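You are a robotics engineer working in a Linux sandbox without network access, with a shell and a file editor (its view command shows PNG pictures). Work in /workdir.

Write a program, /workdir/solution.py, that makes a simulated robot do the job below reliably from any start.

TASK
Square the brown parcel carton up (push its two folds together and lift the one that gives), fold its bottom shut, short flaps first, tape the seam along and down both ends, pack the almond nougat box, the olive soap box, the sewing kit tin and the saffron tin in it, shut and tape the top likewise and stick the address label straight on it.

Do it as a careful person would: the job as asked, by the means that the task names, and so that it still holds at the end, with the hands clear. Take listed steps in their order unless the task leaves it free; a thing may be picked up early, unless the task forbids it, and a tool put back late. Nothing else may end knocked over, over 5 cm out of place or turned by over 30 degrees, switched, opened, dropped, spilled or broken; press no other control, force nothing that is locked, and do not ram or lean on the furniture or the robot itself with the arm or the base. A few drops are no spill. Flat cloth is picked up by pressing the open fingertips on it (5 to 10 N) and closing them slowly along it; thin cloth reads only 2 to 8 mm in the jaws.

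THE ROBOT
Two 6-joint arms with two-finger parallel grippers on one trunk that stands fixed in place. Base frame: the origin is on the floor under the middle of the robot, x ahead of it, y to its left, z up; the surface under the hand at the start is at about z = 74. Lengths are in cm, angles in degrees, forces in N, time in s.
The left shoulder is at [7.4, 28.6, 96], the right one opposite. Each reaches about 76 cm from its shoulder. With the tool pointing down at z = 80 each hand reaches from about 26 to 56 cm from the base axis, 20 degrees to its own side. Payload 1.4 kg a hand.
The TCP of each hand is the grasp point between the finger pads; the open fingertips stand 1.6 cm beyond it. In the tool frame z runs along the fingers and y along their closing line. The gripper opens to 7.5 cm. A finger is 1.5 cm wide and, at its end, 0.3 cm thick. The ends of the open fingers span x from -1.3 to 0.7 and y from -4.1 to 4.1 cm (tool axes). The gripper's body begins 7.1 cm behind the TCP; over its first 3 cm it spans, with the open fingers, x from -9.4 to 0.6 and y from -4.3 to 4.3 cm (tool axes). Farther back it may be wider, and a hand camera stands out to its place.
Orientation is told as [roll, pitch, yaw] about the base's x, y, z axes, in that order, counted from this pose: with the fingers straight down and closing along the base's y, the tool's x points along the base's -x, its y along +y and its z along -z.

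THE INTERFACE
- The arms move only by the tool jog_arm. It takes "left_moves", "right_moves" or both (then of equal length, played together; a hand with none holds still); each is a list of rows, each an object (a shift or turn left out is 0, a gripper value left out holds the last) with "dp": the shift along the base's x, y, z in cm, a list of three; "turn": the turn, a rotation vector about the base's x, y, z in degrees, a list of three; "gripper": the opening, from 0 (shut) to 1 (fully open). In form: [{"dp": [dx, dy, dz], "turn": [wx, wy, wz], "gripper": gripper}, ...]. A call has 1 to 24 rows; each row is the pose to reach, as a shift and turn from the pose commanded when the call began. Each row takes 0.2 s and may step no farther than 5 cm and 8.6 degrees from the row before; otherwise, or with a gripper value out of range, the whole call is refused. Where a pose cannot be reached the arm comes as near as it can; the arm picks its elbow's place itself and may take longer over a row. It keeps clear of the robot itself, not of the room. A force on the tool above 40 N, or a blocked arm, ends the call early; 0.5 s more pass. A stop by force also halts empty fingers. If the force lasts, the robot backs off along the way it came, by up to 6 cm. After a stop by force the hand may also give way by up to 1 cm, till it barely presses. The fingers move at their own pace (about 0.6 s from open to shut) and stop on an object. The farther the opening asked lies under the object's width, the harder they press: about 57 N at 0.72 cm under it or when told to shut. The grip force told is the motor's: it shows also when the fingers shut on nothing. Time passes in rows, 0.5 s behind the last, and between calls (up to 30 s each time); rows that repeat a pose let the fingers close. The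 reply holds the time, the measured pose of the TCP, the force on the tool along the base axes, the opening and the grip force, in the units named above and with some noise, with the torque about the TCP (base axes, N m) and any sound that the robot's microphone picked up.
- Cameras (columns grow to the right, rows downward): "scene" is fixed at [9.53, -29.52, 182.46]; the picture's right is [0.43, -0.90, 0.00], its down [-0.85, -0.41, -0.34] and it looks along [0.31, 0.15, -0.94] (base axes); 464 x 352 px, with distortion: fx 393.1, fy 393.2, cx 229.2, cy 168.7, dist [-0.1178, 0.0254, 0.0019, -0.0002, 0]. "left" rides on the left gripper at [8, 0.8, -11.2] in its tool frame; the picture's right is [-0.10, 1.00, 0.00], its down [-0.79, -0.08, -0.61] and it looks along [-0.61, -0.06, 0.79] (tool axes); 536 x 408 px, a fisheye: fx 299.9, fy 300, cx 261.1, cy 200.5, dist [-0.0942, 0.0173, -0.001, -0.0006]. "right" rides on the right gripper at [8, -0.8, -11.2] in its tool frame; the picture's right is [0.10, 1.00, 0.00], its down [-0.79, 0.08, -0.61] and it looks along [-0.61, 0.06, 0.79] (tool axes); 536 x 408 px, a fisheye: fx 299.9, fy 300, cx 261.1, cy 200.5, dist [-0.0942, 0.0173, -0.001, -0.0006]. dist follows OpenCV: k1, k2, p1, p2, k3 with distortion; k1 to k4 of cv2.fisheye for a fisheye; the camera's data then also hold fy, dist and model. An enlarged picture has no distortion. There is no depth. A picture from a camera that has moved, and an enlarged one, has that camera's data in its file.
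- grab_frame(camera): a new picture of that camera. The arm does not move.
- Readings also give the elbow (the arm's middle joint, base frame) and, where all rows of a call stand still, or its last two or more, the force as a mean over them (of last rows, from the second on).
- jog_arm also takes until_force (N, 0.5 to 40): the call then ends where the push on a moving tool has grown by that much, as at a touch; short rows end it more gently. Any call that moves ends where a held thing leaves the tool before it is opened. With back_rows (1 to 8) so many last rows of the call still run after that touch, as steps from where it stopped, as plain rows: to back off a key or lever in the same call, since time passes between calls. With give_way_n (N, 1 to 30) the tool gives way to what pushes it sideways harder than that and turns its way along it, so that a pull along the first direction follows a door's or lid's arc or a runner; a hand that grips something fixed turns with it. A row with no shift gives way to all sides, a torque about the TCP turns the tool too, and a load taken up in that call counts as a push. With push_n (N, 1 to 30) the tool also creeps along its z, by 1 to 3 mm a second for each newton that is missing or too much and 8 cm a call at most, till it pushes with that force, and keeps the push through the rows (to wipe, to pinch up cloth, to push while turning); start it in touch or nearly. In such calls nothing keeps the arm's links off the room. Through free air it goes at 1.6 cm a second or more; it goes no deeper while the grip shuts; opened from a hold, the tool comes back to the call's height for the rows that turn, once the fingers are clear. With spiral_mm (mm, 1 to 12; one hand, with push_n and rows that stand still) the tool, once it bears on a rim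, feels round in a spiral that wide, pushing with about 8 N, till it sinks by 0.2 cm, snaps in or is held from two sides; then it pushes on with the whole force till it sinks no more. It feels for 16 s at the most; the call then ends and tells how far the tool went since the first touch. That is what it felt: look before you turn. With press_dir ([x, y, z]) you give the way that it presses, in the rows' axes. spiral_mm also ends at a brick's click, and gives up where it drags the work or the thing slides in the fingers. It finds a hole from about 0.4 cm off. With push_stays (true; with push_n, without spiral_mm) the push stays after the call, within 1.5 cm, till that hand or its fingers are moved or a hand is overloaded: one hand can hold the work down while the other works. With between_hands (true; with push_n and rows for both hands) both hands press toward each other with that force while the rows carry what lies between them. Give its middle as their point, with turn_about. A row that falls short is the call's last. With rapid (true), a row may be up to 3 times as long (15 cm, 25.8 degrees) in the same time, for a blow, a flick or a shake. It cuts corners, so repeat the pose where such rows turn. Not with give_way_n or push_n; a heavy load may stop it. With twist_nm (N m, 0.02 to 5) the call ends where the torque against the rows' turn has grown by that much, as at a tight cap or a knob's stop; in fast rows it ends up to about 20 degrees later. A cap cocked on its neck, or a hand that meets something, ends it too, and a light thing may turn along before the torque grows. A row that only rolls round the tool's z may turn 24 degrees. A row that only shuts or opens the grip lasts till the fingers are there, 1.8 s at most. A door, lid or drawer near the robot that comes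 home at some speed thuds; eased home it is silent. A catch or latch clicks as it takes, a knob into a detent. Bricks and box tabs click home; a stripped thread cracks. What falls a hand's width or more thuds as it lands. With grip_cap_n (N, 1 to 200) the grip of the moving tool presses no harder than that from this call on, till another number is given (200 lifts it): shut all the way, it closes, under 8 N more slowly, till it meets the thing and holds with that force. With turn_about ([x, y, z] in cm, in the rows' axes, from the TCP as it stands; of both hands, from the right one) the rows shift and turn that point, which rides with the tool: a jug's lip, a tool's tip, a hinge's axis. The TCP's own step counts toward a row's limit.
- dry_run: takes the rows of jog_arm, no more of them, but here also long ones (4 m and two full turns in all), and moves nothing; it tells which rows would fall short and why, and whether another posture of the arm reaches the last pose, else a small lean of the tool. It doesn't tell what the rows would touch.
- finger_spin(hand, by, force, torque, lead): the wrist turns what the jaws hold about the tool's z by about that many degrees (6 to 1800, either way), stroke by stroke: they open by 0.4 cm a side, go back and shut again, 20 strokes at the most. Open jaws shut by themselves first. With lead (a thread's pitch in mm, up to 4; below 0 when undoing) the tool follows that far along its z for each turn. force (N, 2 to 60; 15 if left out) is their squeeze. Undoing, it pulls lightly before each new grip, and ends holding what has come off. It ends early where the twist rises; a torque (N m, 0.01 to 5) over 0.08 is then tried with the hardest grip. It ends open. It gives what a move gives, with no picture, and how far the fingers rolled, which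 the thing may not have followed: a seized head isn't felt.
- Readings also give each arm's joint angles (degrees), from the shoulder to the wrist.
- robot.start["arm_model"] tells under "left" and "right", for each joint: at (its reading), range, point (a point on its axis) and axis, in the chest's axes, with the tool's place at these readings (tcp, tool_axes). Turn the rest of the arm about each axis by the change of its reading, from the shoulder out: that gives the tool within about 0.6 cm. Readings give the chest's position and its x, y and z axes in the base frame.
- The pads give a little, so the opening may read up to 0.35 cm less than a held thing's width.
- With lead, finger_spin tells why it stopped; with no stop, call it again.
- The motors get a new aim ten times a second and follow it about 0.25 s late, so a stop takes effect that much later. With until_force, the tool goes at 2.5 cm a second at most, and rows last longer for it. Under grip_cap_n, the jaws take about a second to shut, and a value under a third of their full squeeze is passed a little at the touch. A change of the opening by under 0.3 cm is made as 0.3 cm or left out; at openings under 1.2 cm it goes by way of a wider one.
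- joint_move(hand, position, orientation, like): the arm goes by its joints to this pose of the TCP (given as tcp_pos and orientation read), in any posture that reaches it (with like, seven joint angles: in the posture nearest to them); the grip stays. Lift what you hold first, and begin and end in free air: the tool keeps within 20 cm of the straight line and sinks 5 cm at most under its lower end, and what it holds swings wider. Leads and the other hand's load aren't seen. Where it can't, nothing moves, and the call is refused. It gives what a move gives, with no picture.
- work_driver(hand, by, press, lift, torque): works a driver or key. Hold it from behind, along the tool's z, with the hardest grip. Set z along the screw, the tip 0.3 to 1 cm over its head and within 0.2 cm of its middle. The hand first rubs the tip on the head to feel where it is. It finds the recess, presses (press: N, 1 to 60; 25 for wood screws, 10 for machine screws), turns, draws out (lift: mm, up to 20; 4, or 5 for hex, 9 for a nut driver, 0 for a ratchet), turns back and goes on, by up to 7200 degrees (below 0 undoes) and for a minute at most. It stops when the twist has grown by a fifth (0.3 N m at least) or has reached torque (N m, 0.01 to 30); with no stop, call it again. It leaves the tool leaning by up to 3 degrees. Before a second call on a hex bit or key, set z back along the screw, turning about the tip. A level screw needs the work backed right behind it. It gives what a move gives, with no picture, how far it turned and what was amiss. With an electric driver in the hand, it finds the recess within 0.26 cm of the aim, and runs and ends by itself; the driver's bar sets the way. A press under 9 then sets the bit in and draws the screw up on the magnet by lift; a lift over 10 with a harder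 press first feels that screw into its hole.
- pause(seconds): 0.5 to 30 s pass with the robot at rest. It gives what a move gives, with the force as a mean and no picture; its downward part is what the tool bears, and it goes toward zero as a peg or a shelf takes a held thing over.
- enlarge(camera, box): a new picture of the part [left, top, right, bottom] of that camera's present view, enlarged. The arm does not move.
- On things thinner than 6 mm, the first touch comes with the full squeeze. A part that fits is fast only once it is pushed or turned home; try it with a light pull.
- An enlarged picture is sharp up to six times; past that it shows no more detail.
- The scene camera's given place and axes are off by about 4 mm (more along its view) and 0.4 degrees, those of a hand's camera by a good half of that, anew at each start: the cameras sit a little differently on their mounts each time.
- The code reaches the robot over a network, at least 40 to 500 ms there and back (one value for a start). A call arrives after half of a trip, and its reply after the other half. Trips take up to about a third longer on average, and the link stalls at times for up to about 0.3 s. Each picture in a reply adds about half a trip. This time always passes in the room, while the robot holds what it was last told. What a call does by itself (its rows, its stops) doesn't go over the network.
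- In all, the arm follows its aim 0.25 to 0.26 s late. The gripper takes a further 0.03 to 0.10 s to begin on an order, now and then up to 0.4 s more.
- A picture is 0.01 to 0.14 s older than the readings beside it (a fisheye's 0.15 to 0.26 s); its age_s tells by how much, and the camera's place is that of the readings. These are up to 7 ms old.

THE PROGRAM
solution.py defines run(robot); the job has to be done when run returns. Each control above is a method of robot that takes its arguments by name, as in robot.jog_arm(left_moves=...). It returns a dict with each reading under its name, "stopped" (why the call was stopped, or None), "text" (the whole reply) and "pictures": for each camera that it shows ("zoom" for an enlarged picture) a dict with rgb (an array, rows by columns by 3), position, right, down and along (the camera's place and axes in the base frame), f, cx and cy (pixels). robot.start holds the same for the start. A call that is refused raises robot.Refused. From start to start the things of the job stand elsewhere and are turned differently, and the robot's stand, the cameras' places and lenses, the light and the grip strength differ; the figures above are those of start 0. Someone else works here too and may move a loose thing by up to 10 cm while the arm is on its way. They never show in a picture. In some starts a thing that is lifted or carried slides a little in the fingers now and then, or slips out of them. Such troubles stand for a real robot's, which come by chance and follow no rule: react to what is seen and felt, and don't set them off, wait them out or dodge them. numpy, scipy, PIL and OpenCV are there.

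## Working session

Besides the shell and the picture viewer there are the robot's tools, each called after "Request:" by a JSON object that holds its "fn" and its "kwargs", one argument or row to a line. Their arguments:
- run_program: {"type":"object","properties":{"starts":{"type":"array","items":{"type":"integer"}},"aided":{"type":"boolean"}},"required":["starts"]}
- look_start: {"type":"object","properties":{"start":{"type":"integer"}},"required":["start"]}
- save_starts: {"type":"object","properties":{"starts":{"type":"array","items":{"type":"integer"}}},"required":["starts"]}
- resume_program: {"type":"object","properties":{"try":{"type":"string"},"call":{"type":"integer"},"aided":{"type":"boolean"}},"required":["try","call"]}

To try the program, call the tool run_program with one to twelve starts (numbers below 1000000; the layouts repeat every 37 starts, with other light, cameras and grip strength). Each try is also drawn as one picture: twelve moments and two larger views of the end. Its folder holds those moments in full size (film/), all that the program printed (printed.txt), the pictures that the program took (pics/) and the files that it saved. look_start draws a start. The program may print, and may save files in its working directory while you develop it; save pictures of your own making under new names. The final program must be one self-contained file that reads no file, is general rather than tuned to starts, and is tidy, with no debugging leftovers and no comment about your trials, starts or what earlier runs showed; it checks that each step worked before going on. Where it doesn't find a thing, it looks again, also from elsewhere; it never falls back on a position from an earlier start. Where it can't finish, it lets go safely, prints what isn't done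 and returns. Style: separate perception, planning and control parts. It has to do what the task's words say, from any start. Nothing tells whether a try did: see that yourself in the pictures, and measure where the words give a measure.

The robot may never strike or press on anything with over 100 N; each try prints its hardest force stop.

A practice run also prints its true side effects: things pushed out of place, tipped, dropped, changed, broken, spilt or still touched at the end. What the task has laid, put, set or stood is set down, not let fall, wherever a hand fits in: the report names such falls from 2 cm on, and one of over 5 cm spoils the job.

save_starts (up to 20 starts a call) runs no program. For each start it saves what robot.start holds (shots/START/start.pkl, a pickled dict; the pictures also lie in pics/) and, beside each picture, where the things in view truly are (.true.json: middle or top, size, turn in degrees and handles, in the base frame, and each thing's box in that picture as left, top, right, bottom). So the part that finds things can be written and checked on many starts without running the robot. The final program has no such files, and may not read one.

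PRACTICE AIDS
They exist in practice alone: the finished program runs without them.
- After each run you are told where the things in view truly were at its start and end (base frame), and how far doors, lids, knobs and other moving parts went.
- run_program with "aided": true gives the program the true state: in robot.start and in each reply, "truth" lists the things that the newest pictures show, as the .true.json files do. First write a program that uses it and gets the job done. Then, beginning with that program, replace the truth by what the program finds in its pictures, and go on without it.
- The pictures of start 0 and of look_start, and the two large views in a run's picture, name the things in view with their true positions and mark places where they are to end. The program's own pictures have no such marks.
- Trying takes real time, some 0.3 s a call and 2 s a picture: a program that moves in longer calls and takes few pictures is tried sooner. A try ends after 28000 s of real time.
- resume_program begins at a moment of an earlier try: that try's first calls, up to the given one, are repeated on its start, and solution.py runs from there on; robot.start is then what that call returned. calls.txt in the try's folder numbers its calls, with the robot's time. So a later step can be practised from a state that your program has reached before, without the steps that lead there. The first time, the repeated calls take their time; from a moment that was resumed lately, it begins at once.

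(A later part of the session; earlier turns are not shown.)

Request:
{"fn": "run_program", "kwargs": {
  "starts": [4,7,9,17,22,31,16,36,2,35],
  "aided": true
}}

```text
start 4: the program ran to its end; ended at 619 s after 280 calls; force stops 5, the hardest at 57 N; side effects: parcel is still touched; parcel front bottom is still touched; parcel nougat was dropped, not set down; picture: runs/132_start4/film.png
truly, at the start (base frame, cm): almond nougat box middle [46.7, -52.8, 75.3], turned 112.0 degrees; brown parcel carton inside top [30.1, -5.7, 82.8], turned -106.0 degrees; olive soap box middle [35.0, -48.8, 75.7], turned 1.0 degrees; sewing kit tin middle [24.9, -42.7, 75.2], turned 164.0 degrees; saffron tin middle [53.7, -35.8, 75.2], turned -25.0 degrees; address label middle [50.4, 31.7, 81.5], turned -70.0 degrees; brown parcel carton left bottom flap middle [26.7, -1.1, 74.9], turned to 0.0 degrees (shut 90.0, open 0.0); brown parcel carton back top flap middle [38.8, -25.8, 75.2], turned to 0.0 degrees (shut 90.0, open 0.0); brown parcel carton front bottom flap middle [25.4, -4.3, 74.2], turned to 0.0 degrees (shut 90.0, open 0.0); brown parcel carton left wall middle [35.4, -3.5, 74.9], turned to 2.0 degrees (shut 90.0, open 0.0); brown parcel carton back wall middle [29.8, -23.2, 75.2], turned to 178.0 degrees (shut 90.0, open 0.0); brown parcel carton left top flap middle [44.0, -6.0, 74.9], turned to 0.0 degrees (shut 90.0, open 0.0); red tape gun middle [40.0, 14.9, 76.9], turned -2.0 degrees; brown parcel carton back bottom flap middle [20.7, -20.7, 75.2], turned to 0.0 degrees (shut 90.0, open 0.0); brown parcel carton front top flap middle [43.4, -9.5, 74.2], turned to 0.0 degrees (shut 90.0, open 0.0); softener insert middle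 [32.5, -63.6, 75.9], turned -87.0 degrees
truly, at the end (base frame, cm): brown parcel carton middle [39.6, -32.4, 93.3], turned -175.0 degrees; almond nougat box middle [36.6, -16.1, 75.3], turned -158.0 degrees; sewing kit tin middle [25.0, -42.3, 75.2], turned 163.0 degrees; address label middle [50.4, 31.7, 81.5], turned -70.0 degrees; brown parcel carton back bottom flap middle [40.1, -44.3, 80.3], turned to 28.4 degrees (shut 90.0, open 0.0); brown parcel carton right bottom flap middle [32.0, -39.2, 85.6], turned to 95.3 degrees (shut 90.0, open 0.0); brown parcel carton front bottom flap middle [40.5, -41.6, 93.7], turned to 21.3 degrees (shut 90.0, open 0.0); brown parcel carton back wall middle [39.3, -36.1, 76.4], turned to 92.3 degrees (shut 90.0, open 0.0); brown parcel carton right wall middle [27.3, -35.4, 84.8], turned to 87.7 degrees (shut 90.0, open 0.0); brown parcel carton left bottom flap middle [47.7, -37.9, 85.9], turned to 92.5 degrees (shut 90.0, open 0.0); brown parcel carton left wall middle [51.6, -33.1, 84.8], turned to 87.7 degrees (shut 90.0, open 0.0); brown parcel carton back top flap middle [38.5, -26.9, 74.7], turned to 4.9 degrees (shut 90.0, open 0.0); brown parcel carton right top flap middle [26.4, -26.7, 82.9], turned to -1.3 degrees (shut 90.0, open 0.0); softener insert middle [32.5, -63.6, 75.9], turned -87.0 degrees; liquid detergent gate middle [45.0, -64.0, 76.8], turned -85.0 degrees; brown parcel carton front top flap middle [38.8, -23.3, 91.1], turned to 3.2 degrees (shut 90.0, open 0.0)
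truly, parts that move: brown parcel carton left bottom flap turns from 90 (shut) to 0 (open) degrees: 0 at the start, -0.2 to 154.7 on the way, 92.5 at the end; brown parcel carton back top flap turns from 90 (shut) to 0 (open) degrees: 0 at the start, -1.6 to 11.4 on the way, 4.9 at the end; brown parcel carton front bottom flap turns from 90 (shut) to 0 (open) degrees: 0 at the start, -1.6 to 62.6 on the way, 21.3 at the end; brown parcel carton left wall turns from 90 (shut) to 0 (open) degrees: 2 at the start, 2 to 135 on the way, 87.7 at the end; brown parcel carton back wall turns from 90 (shut) to 0 (open) degrees: 178 at the start, 45 to 178 on the way, 92.3 at the end; brown parcel carton left top flap turns from 90 (shut) to 0 (open) degrees: 0 at the start, -0.1 to 1.5 on the way, 1.2 at the end; brown parcel carton back bottom flap turns from 90 (shut) to 0 (open) degrees: 0 at the start, -5.2 to 65.9 on the way, 28.4 at the end; brown parcel carton front top flap turns from 90 (shut) to 0 (open) degrees: 0 at the start, 0 to 15.8 on the way, 3.2 at the end
FAILED pack the olive soap box Failure('the olive soap box is not in the hand')

start 7: the program ran to its end; ended at 559 s after 267 calls; force stops 0; side effects: none; picture: runs/132_start7/film.png
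truly, at the start (base frame, cm): brown parcel carton middle [46.0, 4.5, 74.2], turned -90.0 degrees; almond nougat box middle [60.4, -43.7, 75.3], turned -1.0 degrees; brown parcel carton inside top [41.5, 4.5, 82.8], turned -90.0 degrees; olive soap box middle [39.0, -31.2, 75.7], turned -88.0 degrees; sewing kit tin middle [51.2, -30.5, 75.2], turned -71.0 degrees; saffron tin middle [36.4, -46.7, 75.2], turned -98.0 degrees; address label middle [50.5, 42.5, 81.5], turned -90.0 degrees; drawer front panel middle [38.3, -70.0, 77.6], turned -90.0 degrees; softener insert middle [42.5, -53.6, 75.9], turned -87.0 degrees; label feeder middle [53.1, 42.5, 77.7], turned -90.0 degrees; liquid detergent gate middle [55.0, -54.0, 76.8], turned -85.0 degrees; red tape gun middle [49.4, 26.5, 76.9], turned 0.0 degrees; soap drawer body middle [54.6, -70.0, 76.4], turned -90.0 degrees; bleach insert middle [41.5, -85.9, 75.9], turned -94.0 degrees; brown parcel carton left bottom flap middle [37.0, 8.0, 74.9], turned to 0.0 degrees (shut 90.0, open 0.0); brown parcel carton left wall middle [46.0, 8.0, 74.9], turned to 2.0 degrees (shut 90.0, open 0.0)
truly, at the end (base frame, cm): brown parcel carton middle [45.9, -0.1, 86.5], turned -106.0 degrees; almond nougat box middle [61.7, -51.0, 75.3], turned 0.0 degrees; brown parcel carton inside top [40.4, 1.6, 78.6], turned -106.0 degrees; olive soap box middle [40.1, -40.3, 75.7], turned -89.0 degrees; sewing kit tin middle [53.2, -34.5, 75.2], turned -34.0 degrees; saffron tin middle [36.4, -46.7, 75.2], turned -98.0 degrees; address label middle [50.5, 42.5, 81.5], turned -90.0 degrees; liquid detergent gate middle [55.0, -54.0, 76.8], turned -85.0 degrees; softener insert middle [42.5, -53.6, 75.9], turned -87.0 degrees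; brown parcel carton left top flap middle [37.9, 14.6, 90.6], turned to -0.0 degrees (shut 90.0, open 0.0); soap drawer body middle [54.6, -70.0, 76.4], turned -90.0 degrees; brown parcel carton back top flap middle [26.9, 4.8, 87.1], turned to 1.2 degrees (shut 90.0, open 0.0); soap drawer leaflet middle [81.4, -69.0, 87.3], turned -90.0 degrees; brown parcel carton left wall middle [41.7, 13.5, 82.6], turned to 87.9 degrees (shut 90.0, open 0.0); drawer front panel middle [38.3, -70.0, 77.6], turned -90.0 degrees; brown parcel carton front top flap middle [41.8, 1.1, 94.8], turned to 1.3 degrees (shut 90.0, open 0.0)
truly, parts that move: brown parcel carton left bottom flap turns from 90 (shut) to 0 (open) degrees: 0 at the start, 0 to 156 on the way, 90.3 at the end; brown parcel carton left wall turns from 90 (shut) to 0 (open) degrees: 2 at the start, 2 to 135 on the way, 87.9 at the end; brown parcel carton front bottom flap turns from 90 (shut) to 0 (open) degrees: 0 at the start, -3.2 to 90.7 on the way, 52.3 at the end; brown parcel carton right wall turns from 90 (shut) to 0 (open) degrees: 2 at the start, 2 to 135 on the way, 87.9 at the end; brown parcel carton right bottom flap turns from 90 (shut) to 0 (open) degrees: -0 at the start, -1.5 to 167.6 on the way, 96.9 at the end; brown parcel carton back wall turns from 90 (shut) to 0 (open) degrees: 178 at the start, 45 to 178 on the way, 92.1 at the end; brown parcel carton left top flap turns from 90 (shut) to 0 (open) degrees: 0 at the start, 0 to 0 on the way, -0 at the end; brown parcel carton back bottom flap turns from 90 (shut) to 0 (open) degrees: 0 at the start, -6.6 to 90.9 on the way, 63.5 at the end
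FAILED pack the almond nougat box Failure('the almond nougat box is not in the hand')

start 9: the program ran to its end; ended at 788 s after 346 calls; force stops 0; side effects: parcel back top is still touched; parcel left top is still touched; picture: runs/132_start9/film.png
truly, at the start (base frame, cm): brown parcel carton middle [43.9, -1.9, 74.2], turned -86.0 degrees; almond nougat box middle [34.4, -49.7, 75.3], turned 109.0 degrees; brown parcel carton inside top [39.4, -2.2, 82.8], turned -86.0 degrees; olive soap box middle [52.8, -48.6, 75.7], turned -166.0 degrees; sewing kit tin middle [40.9, -35.6, 75.2], turned -76.0 degrees; saffron tin middle [62.1, -41.5, 75.2], turned -94.0 degrees; address label middle [46.7, 39.0, 81.5], turned -98.0 degrees; brown parcel carton back bottom flap middle [35.7, -19.5, 75.2], turned to 0.0 degrees (shut 90.0, open 0.0); brown parcel carton back wall middle [45.1, -18.8, 75.2], turned to 178.0 degrees (shut 90.0, open 0.0); label feeder middle [49.3, 38.6, 77.7], turned -98.0 degrees; brown parcel carton front bottom flap middle [34.5, -2.5, 74.2], turned to 0.0 degrees (shut 90.0, open 0.0); brown parcel carton back top flap middle [54.5, -18.1, 75.2], turned to 0.0 degrees (shut 90.0, open 0.0); red tape gun middle [47.7, 20.4, 76.9], turned -2.0 degrees; brown parcel carton left bottom flap middle [34.7, 1.0, 74.9], turned to 0.0 degrees (shut 90.0, open 0.0); brown parcel carton left wall middle [43.6, 1.6, 74.9], turned to 2.0 degrees (shut 90.0, open 0.0); brown parcel carton front top flap middle [53.3, -1.2, 74.2], turned to 0.0 degrees (shut 90.0, open 0.0)
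truly, at the end (base frame, cm): brown parcel carton middle [48.9, -10.7, 79.2], turned -169.0 degrees; olive soap box middle [49.5, -6.6, 76.3], turned -79.0 degrees; saffron tin middle [48.5, -6.7, 79.1], turned -77.0 degrees; address label middle [46.7, 39.0, 81.5], turned -98.0 degrees; brown parcel carton left top flap middle [57.4, -0.3, 88.0], turned to 20.2 degrees (shut 90.0, open 0.0); brown parcel carton back wall middle [45.0, 6.3, 79.2], turned to 92.3 degrees (shut 90.0, open 0.0); brown parcel carton left wall middle [58.9, 0.1, 79.2], turned to 87.7 degrees (shut 90.0, open 0.0); brown parcel carton left bottom flap middle [54.7, -0.9, 74.5], turned to 89.7 degrees (shut 90.0, open 0.0); brown parcel carton back top flap middle [45.0, 6.2, 88.6], turned to 1.2 degrees (shut 90.0, open 0.0); brown parcel carton back bottom flap middle [45.8, 2.0, 74.2], turned to 90.0 degrees (shut 90.0, open 0.0); brown parcel carton right top flap middle [36.9, -4.0, 87.7], turned to 27.7 degrees (shut 90.0, open 0.0); brown parcel carton front bottom flap middle [48.1, -6.4, 74.2], turned to 90.0 degrees (shut 90.0, open 0.0); brown parcel carton front top flap middle [48.9, -10.8, 88.6], turned to -1.4 degrees (shut 90.0, open 0.0); brown parcel carton right wall middle [34.9, -4.5, 79.2], turned to 87.7 degrees (shut 90.0, open 0.0); red tape gun middle [50.6, 19.9, 76.9], turned -4.0 degrees; carton leaflet middle [80.5, -8.7, 87.3], turned -93.0 degrees
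truly, parts that move: brown parcel carton back bottom flap turns from 90 (shut) to 0 (open) degrees: 0 at the start, -6.9 to 90.6 on the way, 90 at the end; brown parcel carton back wall turns from 90 (shut) to 0 (open) degrees: 178 at the start, 45 to 178 on the way, 92.3 at the end; brown parcel carton front bottom flap turns from 90 (shut) to 0 (open) degrees: 0 at the start, -2 to 90.4 on the way, 90 at the end; brown parcel carton back top flap turns from 90 (shut) to 0 (open) degrees: 0 at the start, -1 to 2.5 on the way, 1.2 at the end; brown parcel carton left bottom flap turns from 90 (shut) to 0 (open) degrees: 0 at the start, -0.2 to 154.3 on the way, 89.7 at the end; brown parcel carton left wall turns from 90 (shut) to 0 (open) degrees: 2 at the start, 2 to 135 on the way, 87.7 at the end; brown parcel carton front top flap turns from 90 (shut) to 0 (open) degrees: 0 at the start, -6.5 to 4.8 on the way, -1.4 at the end; brown parcel carton right bottom flap turns from 90 (shut) to 0 (open) degrees: -0 at the start, -2.7 to 171.5 on the way, 89.7 at the end
FAILED fold the top shut Failure('an arm cannot get to where it is needed')

start 17: the program ran to its end; ended at 651 s after 273 calls; force stops 3, the hardest at 40 N; side effects: none; picture: runs/132_start17/film.png
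truly, at the start (base frame, cm): almond nougat box middle [45.5, -45.2, 75.3], turned -98.0 degrees; brown parcel carton inside top [43.3, -5.7, 82.8], turned -79.0 degrees; olive soap box middle [61.1, -38.1, 75.7], turned -139.0 degrees; sewing kit tin middle [69.4, -49.5, 75.2], turned 84.0 degrees; saffron tin middle [69.7, -25.8, 75.2], turned -154.0 degrees; address label middle [61.8, 37.8, 81.5], turned -107.0 degrees; brown parcel carton left bottom flap middle [38.2, -3.1, 74.9], turned to 0.0 degrees (shut 90.0, open 0.0); brown parcel carton front bottom flap middle [38.5, -6.6, 74.2], turned to 0.0 degrees (shut 90.0, open 0.0); brown parcel carton left wall middle [47.0, -1.4, 74.9], turned to 2.0 degrees (shut 90.0, open 0.0); brown parcel carton left top flap middle [55.9, 0.3, 74.9], turned to 0.0 degrees (shut 90.0, open 0.0); brown parcel carton back bottom flap middle [41.7, -23.3, 75.2], turned to 0.0 degrees (shut 90.0, open 0.0); brown parcel carton front top flap middle [56.9, -3.1, 74.2], turned to 0.0 degrees (shut 90.0, open 0.0); brown parcel carton back wall middle [50.9, -21.5, 75.2], turned to 178.0 degrees (shut 90.0, open 0.0); softener insert middle [52.5, -58.6, 75.9], turned -87.0 degrees; red tape gun middle [59.8, 18.6, 76.9], turned -2.0 degrees; drawer front panel middle [48.3, -75.0, 77.6], turned -90.0 degrees
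truly, at the end (base frame, cm): brown parcel carton middle [68.3, -6.4, 91.5], turned -107.0 degrees; almond nougat box middle [45.5, -45.2, 75.3], turned -98.0 degrees; brown parcel carton inside top [72.5, -7.7, 82.9], turned -107.0 degrees; olive soap box middle [61.8, -40.3, 75.7], turned -147.0 degrees; sewing kit tin middle [69.4, -49.5, 75.2], turned 84.0 degrees; saffron tin middle [72.4, -27.7, 75.2], turned -152.0 degrees; address label middle [61.8, 37.8, 81.5], turned -107.0 degrees
truly, parts that move: brown parcel carton left bottom flap turns from 90 (shut) to 0 (open) degrees: 0 at the start, -29 to 0 on the way, -10.6 at the end; brown parcel carton front bottom flap turns from 90 (shut) to 0 (open) degrees: 0 at the start, 0 to 84.4 on the way, 42.8 at the end; brown parcel carton left wall turns from 90 (shut) to 0 (open) degrees: 2 at the start, 2 to 135 on the way, 87.7 at the end; brown parcel carton left top flap turns from 90 (shut) to 0 (open) degrees: 0 at the start, -1.5 to 2.6 on the way, -1.2 at the end; brown parcel carton back bottom flap turns from 90 (shut) to 0 (open) degrees: 0 at the start, -3.1 to 12.5 on the way, 0.9 at the end; brown parcel carton front top flap turns from 90 (shut) to 0 (open) degrees: 0 at the start, -5.6 to 9.5 on the way, 0 at the end; brown parcel carton back wall turns from 90 (shut) to 0 (open) degrees: 178 at the start, 45 to 178 on the way, 92.3 at the end; brown parcel carton back top flap turns from 90 (shut) to 0 (open) degrees: 0 at the start, -0.5 to 3.2 on the way, 0.9 at the end
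FAILED turn the carton over Failure('the carton does not stand up')

start 22: the program ran to its end; ended at 616 s after 282 calls; force stops 0; side effects: parcel nougat is still touched; picture: runs/132_start22/film.png
truly, at the start (base frame, cm): almond nougat box middle [21.7, -51.0, 75.3], turned -176.0 degrees; brown parcel carton inside top [33.4, -0.5, 82.8], turned -82.0 degrees; olive soap box middle [34.6, -35.3, 75.7], turned 50.0 degrees; sewing kit tin middle [55.5, -34.3, 75.2], turned -117.0 degrees; saffron tin middle [41.5, -45.6, 75.2], turned -112.0 degrees; address label middle [32.8, 36.0, 81.5], turned -89.0 degrees; brown parcel carton left bottom flap middle [28.4, 2.3, 74.9], turned to 0.0 degrees (shut 90.0, open 0.0); brown parcel carton front bottom flap middle [28.5, -1.2, 74.2], turned to 0.0 degrees (shut 90.0, open 0.0); brown parcel carton left wall middle [37.3, 3.5, 74.9], turned to 2.0 degrees (shut 90.0, open 0.0); brown parcel carton back bottom flap middle [30.7, -18.0, 75.2], turned to 0.0 degrees (shut 90.0, open 0.0); brown parcel carton back wall middle [40.0, -16.8, 75.2], turned to 178.0 degrees (shut 90.0, open 0.0); brown parcel carton left top flap middle [46.2, 4.7, 74.9], turned to 0.0 degrees (shut 90.0, open 0.0); brown parcel carton front top flap middle [47.1, 1.3, 74.2], turned to 0.0 degrees (shut 90.0, open 0.0); red tape gun middle [36.3, 21.6, 76.9], turned 1.0 degrees; brown parcel carton back top flap middle [49.3, -15.6, 75.2], turned to 0.0 degrees (shut 90.0, open 0.0); softener insert middle [32.5, -58.6, 75.9], turned -87.0 degrees
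truly, at the end (base frame, cm): brown parcel carton middle [33.4, 5.0, 87.6], turned -126.0 degrees; almond nougat box middle [21.6, -50.9, 75.3], turned -161.0 degrees; olive soap box middle [32.5, -37.5, 75.7], turned 82.0 degrees; sewing kit tin middle [55.6, -35.4, 75.2], turned -108.0 degrees; saffron tin middle [41.5, -45.6, 75.2], turned -112.0 degrees; address label middle [32.8, 36.0, 81.5], turned -89.0 degrees; softener insert middle [32.5, -58.6, 75.9], turned -87.0 degrees; liquid detergent gate middle [45.0, -59.0, 76.8], turned -85.0 degrees; drawer front panel middle [28.3, -75.0, 77.6], turned -90.0 degrees; brown parcel carton front bottom flap middle [36.2, 3.0, 95.3], turned to 53.1 degrees (shut 90.0, open 0.0); label feeder middle [35.4, 36.1, 77.7], turned -89.0 degrees; soap drawer body middle [44.6, -75.0, 76.4], turned -90.0 degrees; red tape gun middle [37.3, 22.8, 76.9], turned 6.0 degrees; brown parcel carton left bottom flap middle [44.8, 6.1, 91.8], turned to 97.6 degrees (shut 90.0, open 0.0); brown parcel carton left wall middle [47.4, 9.5, 87.6], turned to 87.7 degrees (shut 90.0, open 0.0); brown parcel carton front top flap middle [33.5, 4.9, 78.3], turned to 1.4 degrees (shut 90.0, open 0.0)
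truly, parts that move: brown parcel carton left bottom flap turns from 90 (shut) to 0 (open) degrees: 0 at the start, -0.1 to 161.5 on the way, 97.6 at the end; brown parcel carton front bottom flap turns from 90 (shut) to 0 (open) degrees: 0 at the start, 0 to 90.8 on the way, 53.1 at the end; brown parcel carton left wall turns from 90 (shut) to 0 (open) degrees: 2 at the start, 2 to 135 on the way, 87.7 at the end; brown parcel carton back bottom flap turns from 90 (shut) to 0 (open) degrees: 0 at the start, -7.5 to 90.9 on the way, 54.3 at the end; brown parcel carton back wall turns from 90 (shut) to 0 (open) degrees: 178 at the start, 45 to 178 on the way, 92.3 at the end; brown parcel carton left top flap turns from 90 (shut) to 0 (open) degrees: 0 at the start, 0 to 1.5 on the way, 1.4 at the end; brown parcel carton front top flap turns from 90 (shut) to 0 (open) degrees: 0 at the start, -8.3 to 3.4 on the way, 1.4 at the end; brown parcel carton back top flap turns from 90 (shut) to 0 (open) degrees: 0 at the start, -7.1 to 12 on the way, 0.9 at the end
FAILED pack the almond nougat box Failure('the almond nougat box is not in the hand')

start 31: the program ran to its end; ended at 506 s after 225 calls; force stops 1, the hardest at 40 N; side effects: none; picture: runs/132_start31/film.png
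truly, at the start (base frame, cm): almond nougat box middle [37.5, -51.5, 75.3], turned 94.0 degrees; brown parcel carton inside top [49.9, -6.8, 82.8], turned -104.0 degrees; olive soap box middle [42.0, -40.9, 75.7], turned -154.0 degrees; sewing kit tin middle [53.0, -41.0, 75.2], turned -92.0 degrees; saffron tin middle [63.6, -48.2, 75.2], turned -65.0 degrees; address label middle [41.2, 34.2, 81.5], turned -112.0 degrees; brown parcel carton left bottom flap middle [46.3, -2.3, 74.9], turned to 0.0 degrees (shut 90.0, open 0.0); brown parcel carton front bottom flap middle [45.1, -5.6, 74.2], turned to 0.0 degrees (shut 90.0, open 0.0); brown parcel carton back bottom flap middle [41.0, -22.1, 75.2], turned to 0.0 degrees (shut 90.0, open 0.0); brown parcel carton left wall middle [55.0, -4.4, 74.9], turned to 2.0 degrees (shut 90.0, open 0.0); red tape gun middle [52.3, 16.0, 76.9], turned 6.0 degrees; brown parcel carton right bottom flap middle [40.5, -25.6, 74.5], turned to -0.0 degrees (shut 90.0, open 0.0); softener insert middle [42.5, -63.6, 75.9], turned -87.0 degrees; label feeder middle [43.6, 33.2, 77.7], turned -112.0 degrees; brown parcel carton back wall middle [50.1, -24.3, 75.2], turned to 178.0 degrees (shut 90.0, open 0.0); drawer front panel middle [38.3, -80.0, 77.6], turned -90.0 degrees
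truly, at the end (base frame, cm): brown parcel carton middle [35.4, -12.2, 87.6], turned -141.0 degrees; almond nougat box middle [37.5, -51.5, 75.3], turned 94.0 degrees; brown parcel carton inside top [40.9, -18.9, 92.1], turned -141.0 degrees; olive soap box middle [42.1, -41.5, 75.7], turned -154.0 degrees; sewing kit tin middle [53.0, -41.1, 75.2], turned -93.0 degrees; saffron tin middle [63.6, -48.2, 75.2], turned -65.0 degrees; address label middle [41.2, 34.2, 81.5], turned -112.0 degrees; brown parcel carton right wall middle [31.3, -26.8, 87.6], turned to 88.5 degrees (shut 90.0, open 0.0); brown parcel carton right bottom flap middle [34.7, -24.1, 92.4], turned to 88.6 degrees (shut 90.0, open 0.0); brown parcel carton left wall middle [50.2, -11.4, 87.6], turned to 88.5 degrees (shut 90.0, open 0.0); brown parcel carton left bottom flap middle [46.8, -14.0, 91.7], turned to 98.1 degrees (shut 90.0, open 0.0); brown parcel carton right top flap middle [31.3, -26.8, 78.7], turned to 0.1 degrees (shut 90.0, open 0.0); brown parcel carton left top flap middle [50.2, -11.4, 78.7], turned to -0.1 degrees (shut 90.0, open 0.0); brown parcel carton front bottom flap middle [37.2, -14.5, 95.9], turned to 42.3 degrees (shut 90.0, open 0.0); brown parcel carton back bottom flap middle [43.9, -23.3, 95.3], turned to 53.3 degrees (shut 90.0, open 0.0); brown parcel carton back wall middle [46.1, -25.9, 87.6], turned to 91.5 degrees (shut 90.0, open 0.0)
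truly, parts that move: brown parcel carton left bottom flap turns from 90 (shut) to 0 (open) degrees: 0 at the start, 0 to 161.9 on the way, 98.1 at the end; brown parcel carton front bottom flap turns from 90 (shut) to 0 (open) degrees: 0 at the start, -1.8 to 90.4 on the way, 42.3 at the end; brown parcel carton back bottom flap turns from 90 (shut) to 0 (open) degrees: 0 at the start, -2.9 to 90.5 on the way, 53.3 at the end; brown parcel carton left wall turns from 90 (shut) to 0 (open) degrees: 2 at the start, 2 to 135 on the way, 88.5 at the end; brown parcel carton right bottom flap turns from 90 (shut) to 0 (open) degrees: -0 at the start, -1.1 to 146.9 on the way, 88.6 at the end; brown parcel carton back wall turns from 90 (shut) to 0 (open) degrees: 178 at the start, 45 to 178 on the way, 91.5 at the end; brown parcel carton left top flap turns from 90 (shut) to 0 (open) degrees: 0 at the start, -0.1 to 0 on the way, -0.1 at the end; brown parcel carton back top flap turns from 90 (shut) to 0 (open) degrees: 0 at the start, 0 to 2.2 on the way, 1.3 at the end
FAILED turn the carton over Failure('an arm cannot get to where it is needed')

start 16: the program ran to its end; ended at 1032 s after 446 calls; force stops 0; side effects: parcel label is still touched; picture: runs/132_start16/film.png
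truly, at the start (base frame, cm): almond nougat box middle [37.7, -38.0, 75.3], turned -85.0 degrees; brown parcel carton inside top [38.5, 6.8, 82.8], turned -109.0 degrees; olive soap box middle [28.8, -24.1, 75.7], turned -113.0 degrees; sewing kit tin middle [58.4, -11.9, 75.2], turned -151.0 degrees; saffron tin middle [57.2, -32.3, 75.2], turned -121.0 degrees; address label middle [46.3, 48.6, 81.5], turned -115.0 degrees; brown parcel carton back wall middle [37.1, -10.8, 75.2], turned to 178.0 degrees (shut 90.0, open 0.0); brown parcel carton back top flap middle [46.0, -13.8, 75.2], turned to 0.0 degrees (shut 90.0, open 0.0); brown parcel carton back bottom flap middle [28.3, -7.7, 75.2], turned to 0.0 degrees (shut 90.0, open 0.0); brown parcel carton left bottom flap middle [35.3, 11.6, 74.9], turned to 0.0 degrees (shut 90.0, open 0.0); brown parcel carton front bottom flap middle [33.8, 8.4, 74.2], turned to 0.0 degrees (shut 90.0, open 0.0); brown parcel carton left wall middle [43.8, 8.6, 74.9], turned to 2.0 degrees (shut 90.0, open 0.0); brown parcel carton front top flap middle [51.6, 2.2, 74.2], turned to 0.0 degrees (shut 90.0, open 0.0); brown parcel carton left top flap middle [52.3, 5.7, 74.9], turned to 0.0 degrees (shut 90.0, open 0.0); red tape gun middle [45.6, 31.1, 76.9], turned -2.0 degrees; softener insert middle [37.5, -48.6, 75.9], turned -87.0 degrees
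truly, at the end (base frame, cm): brown parcel carton middle [47.7, -13.5, 79.3], turned -152.0 degrees; brown parcel carton inside top [43.7, -5.9, 74.8], turned -152.0 degrees; olive soap box middle [46.6, -8.8, 76.3], turned -65.0 degrees; sewing kit tin middle [42.9, -1.8, 78.5], turned -67.0 degrees; saffron tin middle [46.8, -8.6, 79.2], turned -66.0 degrees; address label middle [24.8, 29.0, 102.7], turned 180.0 degrees; drawer front panel middle [33.3, -65.0, 77.6], turned -90.0 degrees; softener insert middle [37.5, -48.6, 75.9], turned -87.0 degrees; brown parcel carton back top flap middle [40.9, -0.7, 87.5], turned to 42.3 degrees (shut 90.0, open 0.0); red tape gun middle [47.8, 29.2, 76.9], turned 0.0 degrees; brown parcel carton back wall middle [39.6, 1.8, 79.2], turned to 90.0 degrees (shut 90.0, open 0.0); liquid detergent gate middle [50.0, -49.0, 76.8], turned -85.0 degrees; label feeder middle [48.6, 47.5, 77.7], turned -115.0 degrees
truly, parts that move: brown parcel carton back wall turns from 90 (shut) to 0 (open) degrees: 178 at the start, 45 to 178 on the way, 90 at the end; brown parcel carton back top flap turns from 90 (shut) to 0 (open) degrees: 0 at the start, -0.3 to 90.3 on the way, 42.3 at the end; brown parcel carton back bottom flap turns from 90 (shut) to 0 (open) degrees: 0 at the start, -2.5 to 90.5 on the way, 90 at the end; brown parcel carton left bottom flap turns from 90 (shut) to 0 (open) degrees: 0 at the start, -1.4 to 153 on the way, 89.7 at the end; brown parcel carton front bottom flap turns from 90 (shut) to 0 (open) degrees: 0 at the start, -1.3 to 90.3 on the way, 90 at the end; brown parcel carton left wall turns from 90 (shut) to 0 (open) degrees: 2 at the start, 2 to 135 on the way, 90 at the end; brown parcel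 carton front top flap turns from 90 (shut) to 0 (open) degrees: 0 at the start, -6.2 to 90.3 on the way, 52.6 at the end; brown parcel carton left top flap turns from 90 (shut) to 0 (open) degrees: 0 at the start, -0.1 to 112 on the way, 87.4 at the end

start 36: the program ran to its end; ended at 513 s after 207 calls; force stops 0; side effects: parcel on the floor; picture: runs/132_start36/film.png
truly, at the start (base frame, cm): almond nougat box middle [28.0, -40.9, 75.3], turned -161.0 degrees; brown parcel carton inside top [30.4, -8.8, 82.8], turned -63.0 degrees; olive soap box middle [39.7, -51.9, 75.7], turned -35.0 degrees; sewing kit tin middle [57.5, -35.8, 75.2], turned -86.0 degrees; saffron tin middle [56.6, -57.5, 75.2], turned -71.0 degrees; address label middle [36.7, 33.4, 81.5], turned -96.0 degrees; brown parcel carton left wall middle [32.8, -3.6, 74.9], turned to 2.0 degrees (shut 90.0, open 0.0); brown parcel carton left bottom flap middle [24.8, -7.7, 74.9], turned to 0.0 degrees (shut 90.0, open 0.0); brown parcel carton back bottom flap middle [33.8, -26.1, 75.2], turned to 0.0 degrees (shut 90.0, open 0.0); brown parcel carton front bottom flap middle [26.0, -11.0, 74.2], turned to 0.0 degrees (shut 90.0, open 0.0); brown parcel carton left top flap middle [40.8, 0.5, 74.9], turned to 0.0 degrees (shut 90.0, open 0.0); brown parcel carton front top flap middle [42.7, -2.5, 74.2], turned to 0.0 degrees (shut 90.0, open 0.0); brown parcel carton back wall middle [42.1, -21.9, 75.2], turned to 178.0 degrees (shut 90.0, open 0.0); red tape gun middle [46.5, 15.9, 76.9], turned -2.0 degrees; softener insert middle [37.5, -63.6, 75.9], turned -87.0 degrees; brown parcel carton back top flap middle [50.5, -17.6, 75.2], turned to 0.0 degrees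 (shut 90.0, open 0.0)
truly, at the end (base frame, cm): almond nougat box middle [25.9, -47.1, 75.3], turned -127.0 degrees; olive soap box middle [39.9, -55.1, 75.7], turned -38.0 degrees; sewing kit tin middle [57.5, -35.8, 75.2], turned -86.0 degrees; saffron tin middle [56.6, -57.5, 75.2], turned -71.0 degrees; address label middle [36.7, 33.4, 81.5], turned -96.0 degrees; softener insert middle [37.5, -63.6, 75.9], turned -87.0 degrees; red tape gun middle [49.0, 16.4, 76.9], turned -1.0 degrees
truly, parts that move: brown parcel carton left wall turns from 90 (shut) to 0 (open) degrees: 2 at the start, 2 to 135 on the way, 92.2 at the end; brown parcel carton left bottom flap turns from 90 (shut) to 0 (open) degrees: 0 at the start, -3.7 to 150.8 on the way, 91 at the end; brown parcel carton back bottom flap turns from 90 (shut) to 0 (open) degrees: 0 at the start, -12.4 to 12.1 on the way, 2.4 at the end; brown parcel carton front bottom flap turns from 90 (shut) to 0 (open) degrees: 0 at the start, -75.4 to 73.6 on the way, -75.4 at the end; brown parcel carton left top flap turns from 90 (shut) to 0 (open) degrees: 0 at the start, 0 to 0.2 on the way, 0.2 at the end; brown parcel carton front top flap turns from 90 (shut) to 0 (open) degrees: 0 at the start, -6.7 to 4.2 on the way, 0.2 at the end; brown parcel carton back wall turns from 90 (shut) to 0 (open) degrees: 178 at the start, 45 to 178 on the way, 87.8 at the end; brown parcel carton back top flap turns from 90 (shut) to 0 (open) degrees: 0 at the start, -1.3 to 1.3 on the way, 0.8 at the end
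FAILED tape the bottom Failure('an arm cannot get to where it is needed')

start 2: the program ran to its end; ended at 1109 s after 449 calls; force stops 0; side effects: none; picture: runs/132_start2/film.png
truly, at the start (base frame, cm): almond nougat box middle [35.0, -33.2, 75.3], turned 27.0 degrees; brown parcel carton inside top [36.5, 14.5, 82.8], turned -90.0 degrees; olive soap box middle [27.3, -20.9, 75.7], turned -179.0 degrees; sewing kit tin middle [47.3, -31.0, 75.2], turned -78.0 degrees; saffron tin middle [58.2, -33.3, 75.2], turned 173.0 degrees; address label middle [45.5, 52.5, 81.5], turned -90.0 degrees; brown parcel carton left bottom flap middle [32.0, 18.0, 74.9], turned to 0.0 degrees (shut 90.0, open 0.0); brown parcel carton front bottom flap middle [31.6, 14.5, 74.2], turned to 0.0 degrees (shut 90.0, open 0.0); brown parcel carton left wall middle [41.0, 18.0, 74.9], turned to 2.0 degrees (shut 90.0, open 0.0); brown parcel carton back bottom flap middle [31.6, -2.5, 75.2], turned to 0.0 degrees (shut 90.0, open 0.0); brown parcel carton back wall middle [41.0, -2.5, 75.2], turned to 178.0 degrees (shut 90.0, open 0.0); brown parcel carton left top flap middle [50.0, 18.0, 74.9], turned to 0.0 degrees (shut 90.0, open 0.0); brown parcel carton front top flap middle [50.4, 14.5, 74.2], turned to 0.0 degrees (shut 90.0, open 0.0); brown parcel carton back top flap middle [50.4, -2.5, 75.2], turned to 0.0 degrees (shut 90.0, open 0.0); red tape gun middle [44.4, 36.5, 76.9], turned 0.0 degrees; softener insert middle [37.5, -43.6, 75.9], turned -87.0 degrees
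truly, at the end (base frame, cm): brown parcel carton middle [53.3, 5.1, 79.2], turned -89.0 degrees; address label middle [45.5, 52.5, 81.5], turned -90.0 degrees; drawer front panel middle [33.3, -60.0, 77.6], turned -90.0 degrees; brown parcel carton left top flap middle [44.4, 12.7, 83.9], turned to 89.9 degrees (shut 90.0, open 0.0); softener insert middle [37.5, -43.6, 75.9], turned -87.0 degrees; brown parcel carton left wall middle [44.3, 17.0, 79.2], turned to 89.5 degrees (shut 90.0, open 0.0); brown parcel carton back top flap middle [40.2, 4.7, 84.3], turned to 90.1 degrees (shut 90.0, open 0.0); brown parcel carton back wall middle [35.9, 4.6, 79.2], turned to 90.5 degrees (shut 90.0, open 0.0); brown parcel carton front top flap middle [48.9, 5.0, 84.3], turned to 90.2 degrees (shut 90.0, open 0.0); liquid detergent gate middle [50.0, -44.0, 76.8], turned -85.0 degrees; red tape gun middle [49.8, 35.1, 76.9], turned -8.0 degrees; bleach insert middle [36.5, -75.9, 75.9], turned -94.0 degrees; soap drawer body middle [49.6, -60.0, 76.4], turned -90.0 degrees
truly, parts that move: brown parcel carton left bottom flap turns from 90 (shut) to 0 (open) degrees: 0 at the start, -0.3 to 137.6 on the way, 89.7 at the end; brown parcel carton front bottom flap turns from 90 (shut) to 0 (open) degrees: 0 at the start, -2.1 to 90.3 on the way, 90 at the end; brown parcel carton left wall turns from 90 (shut) to 0 (open) degrees: 2 at the start, 2 to 135 on the way, 89.5 at the end; brown parcel carton back bottom flap turns from 90 (shut) to 0 (open) degrees: 0 at the start, -2.8 to 90.3 on the way, 90 at the end; brown parcel carton back wall turns from 90 (shut) to 0 (open) degrees: 178 at the start, 45 to 178 on the way, 90.5 at the end; brown parcel carton left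 top flap turns from 90 (shut) to 0 (open) degrees: 0 at the start, -0.1 to 111.9 on the way, 89.9 at the end; brown parcel carton front top flap turns from 90 (shut) to 0 (open) degrees: 0 at the start, -2.7 to 90.3 on the way, 90.2 at the end; brown parcel carton back top flap turns from 90 (shut) to 0 (open) degrees: 0 at the start, -1.6 to 90.3 on the way, 90.1 at the end

start 35: the program ran to its end; ended at 907 s after 361 calls; force stops 0; side effects: none; picture: runs/132_start35/film.png
truly, at the start (base frame, cm): almond nougat box middle [50.2, -32.8, 75.3], turned 110.0 degrees; brown parcel carton inside top [46.3, 13.0, 82.8], turned -109.0 degrees; olive soap box middle [43.1, -21.3, 75.7], turned -95.0 degrees; sewing kit tin middle [64.2, -18.8, 75.2], turned 83.0 degrees; saffron tin middle [62.1, -27.8, 75.2], turned -161.0 degrees; address label middle [52.8, 54.4, 81.5], turned -85.0 degrees; drawer front panel middle [43.3, -60.0, 77.6], turned -90.0 degrees; softener insert middle [47.5, -43.6, 75.9], turned -87.0 degrees; brown parcel carton front bottom flap middle [41.6, 14.5, 74.2], turned to 0.0 degrees (shut 90.0, open 0.0); brown parcel carton left bottom flap middle [43.1, 17.7, 74.9], turned to 0.0 degrees (shut 90.0, open 0.0); brown parcel carton back bottom flap middle [36.1, -1.5, 75.2], turned to 0.0 degrees (shut 90.0, open 0.0); brown parcel carton right bottom flap middle [35.3, -5.0, 74.5], turned to -0.0 degrees (shut 90.0, open 0.0); brown parcel carton left wall middle [51.6, 14.8, 74.9], turned to 2.0 degrees (shut 90.0, open 0.0); brown parcel carton back wall middle [45.0, -4.6, 75.2], turned to 178.0 degrees (shut 90.0, open 0.0); liquid detergent gate middle [60.0, -44.0, 76.8], turned -85.0 degrees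; bleach insert middle [46.5, -75.9, 75.9], turned -94.0 degrees
truly, at the end (base frame, cm): brown parcel carton middle [47.8, -3.9, 79.2], turned -139.0 degrees; almond nougat box middle [40.9, 7.0, 76.0], turned 129.0 degrees; brown parcel carton inside top [42.2, 2.7, 74.8], turned -139.0 degrees; olive soap box middle [46.2, 1.1, 76.3], turned -51.0 degrees; sewing kit tin middle [43.1, 8.4, 78.5], turned 131.0 degrees; saffron tin middle [46.1, 0.6, 79.2], turned -52.0 degrees; address label middle [52.8, 54.4, 81.5], turned -85.0 degrees; drawer front panel middle [43.3, -60.0, 77.6], turned -90.0 degrees; red tape gun middle [59.1, 42.9, 80.1], turned -27.0 degrees; softener insert middle [47.5, -43.6, 75.9], turned -87.0 degrees; brown parcel carton left top flap middle [48.3, 8.1, 84.0], turned to 88.7 degrees (shut 90.0, open 0.0); brown parcel carton back top flap middle [39.1, 7.0, 86.9], turned to 52.8 degrees (shut 90.0, open 0.0)
truly, parts that move: brown parcel carton front bottom flap turns from 90 (shut) to 0 (open) degrees: 0 at the start, -1.5 to 90.5 on the way, 90 at the end; brown parcel carton left bottom flap turns from 90 (shut) to 0 (open) degrees: 0 at the start, 0 to 154.7 on the way, 89.7 at the end; brown parcel carton back bottom flap turns from 90 (shut) to 0 (open) degrees: 0 at the start, -4.3 to 90.7 on the way, 90 at the end; brown parcel carton right bottom flap turns from 90 (shut) to 0 (open) degrees: -0 at the start, -1.2 to 163.8 on the way, 89.7 at the end; brown parcel carton left wall turns from 90 (shut) to 0 (open) degrees: 2 at the start, 2 to 135 on the way, 91.5 at the end; brown parcel carton back wall turns from 90 (shut) to 0 (open) degrees: 178 at the start, 45 to 178 on the way, 88.5 at the end; brown parcel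 carton right wall turns from 90 (shut) to 0 (open) degrees: 2 at the start, 2 to 135 on the way, 91.5 at the end; brown parcel carton left top flap turns from 90 (shut) to 0 (open) degrees: 0 at the start, 0 to 112 on the way, 88.7 at the end
FAILED tape the top Failure('the tape gun is not in the hand')
```

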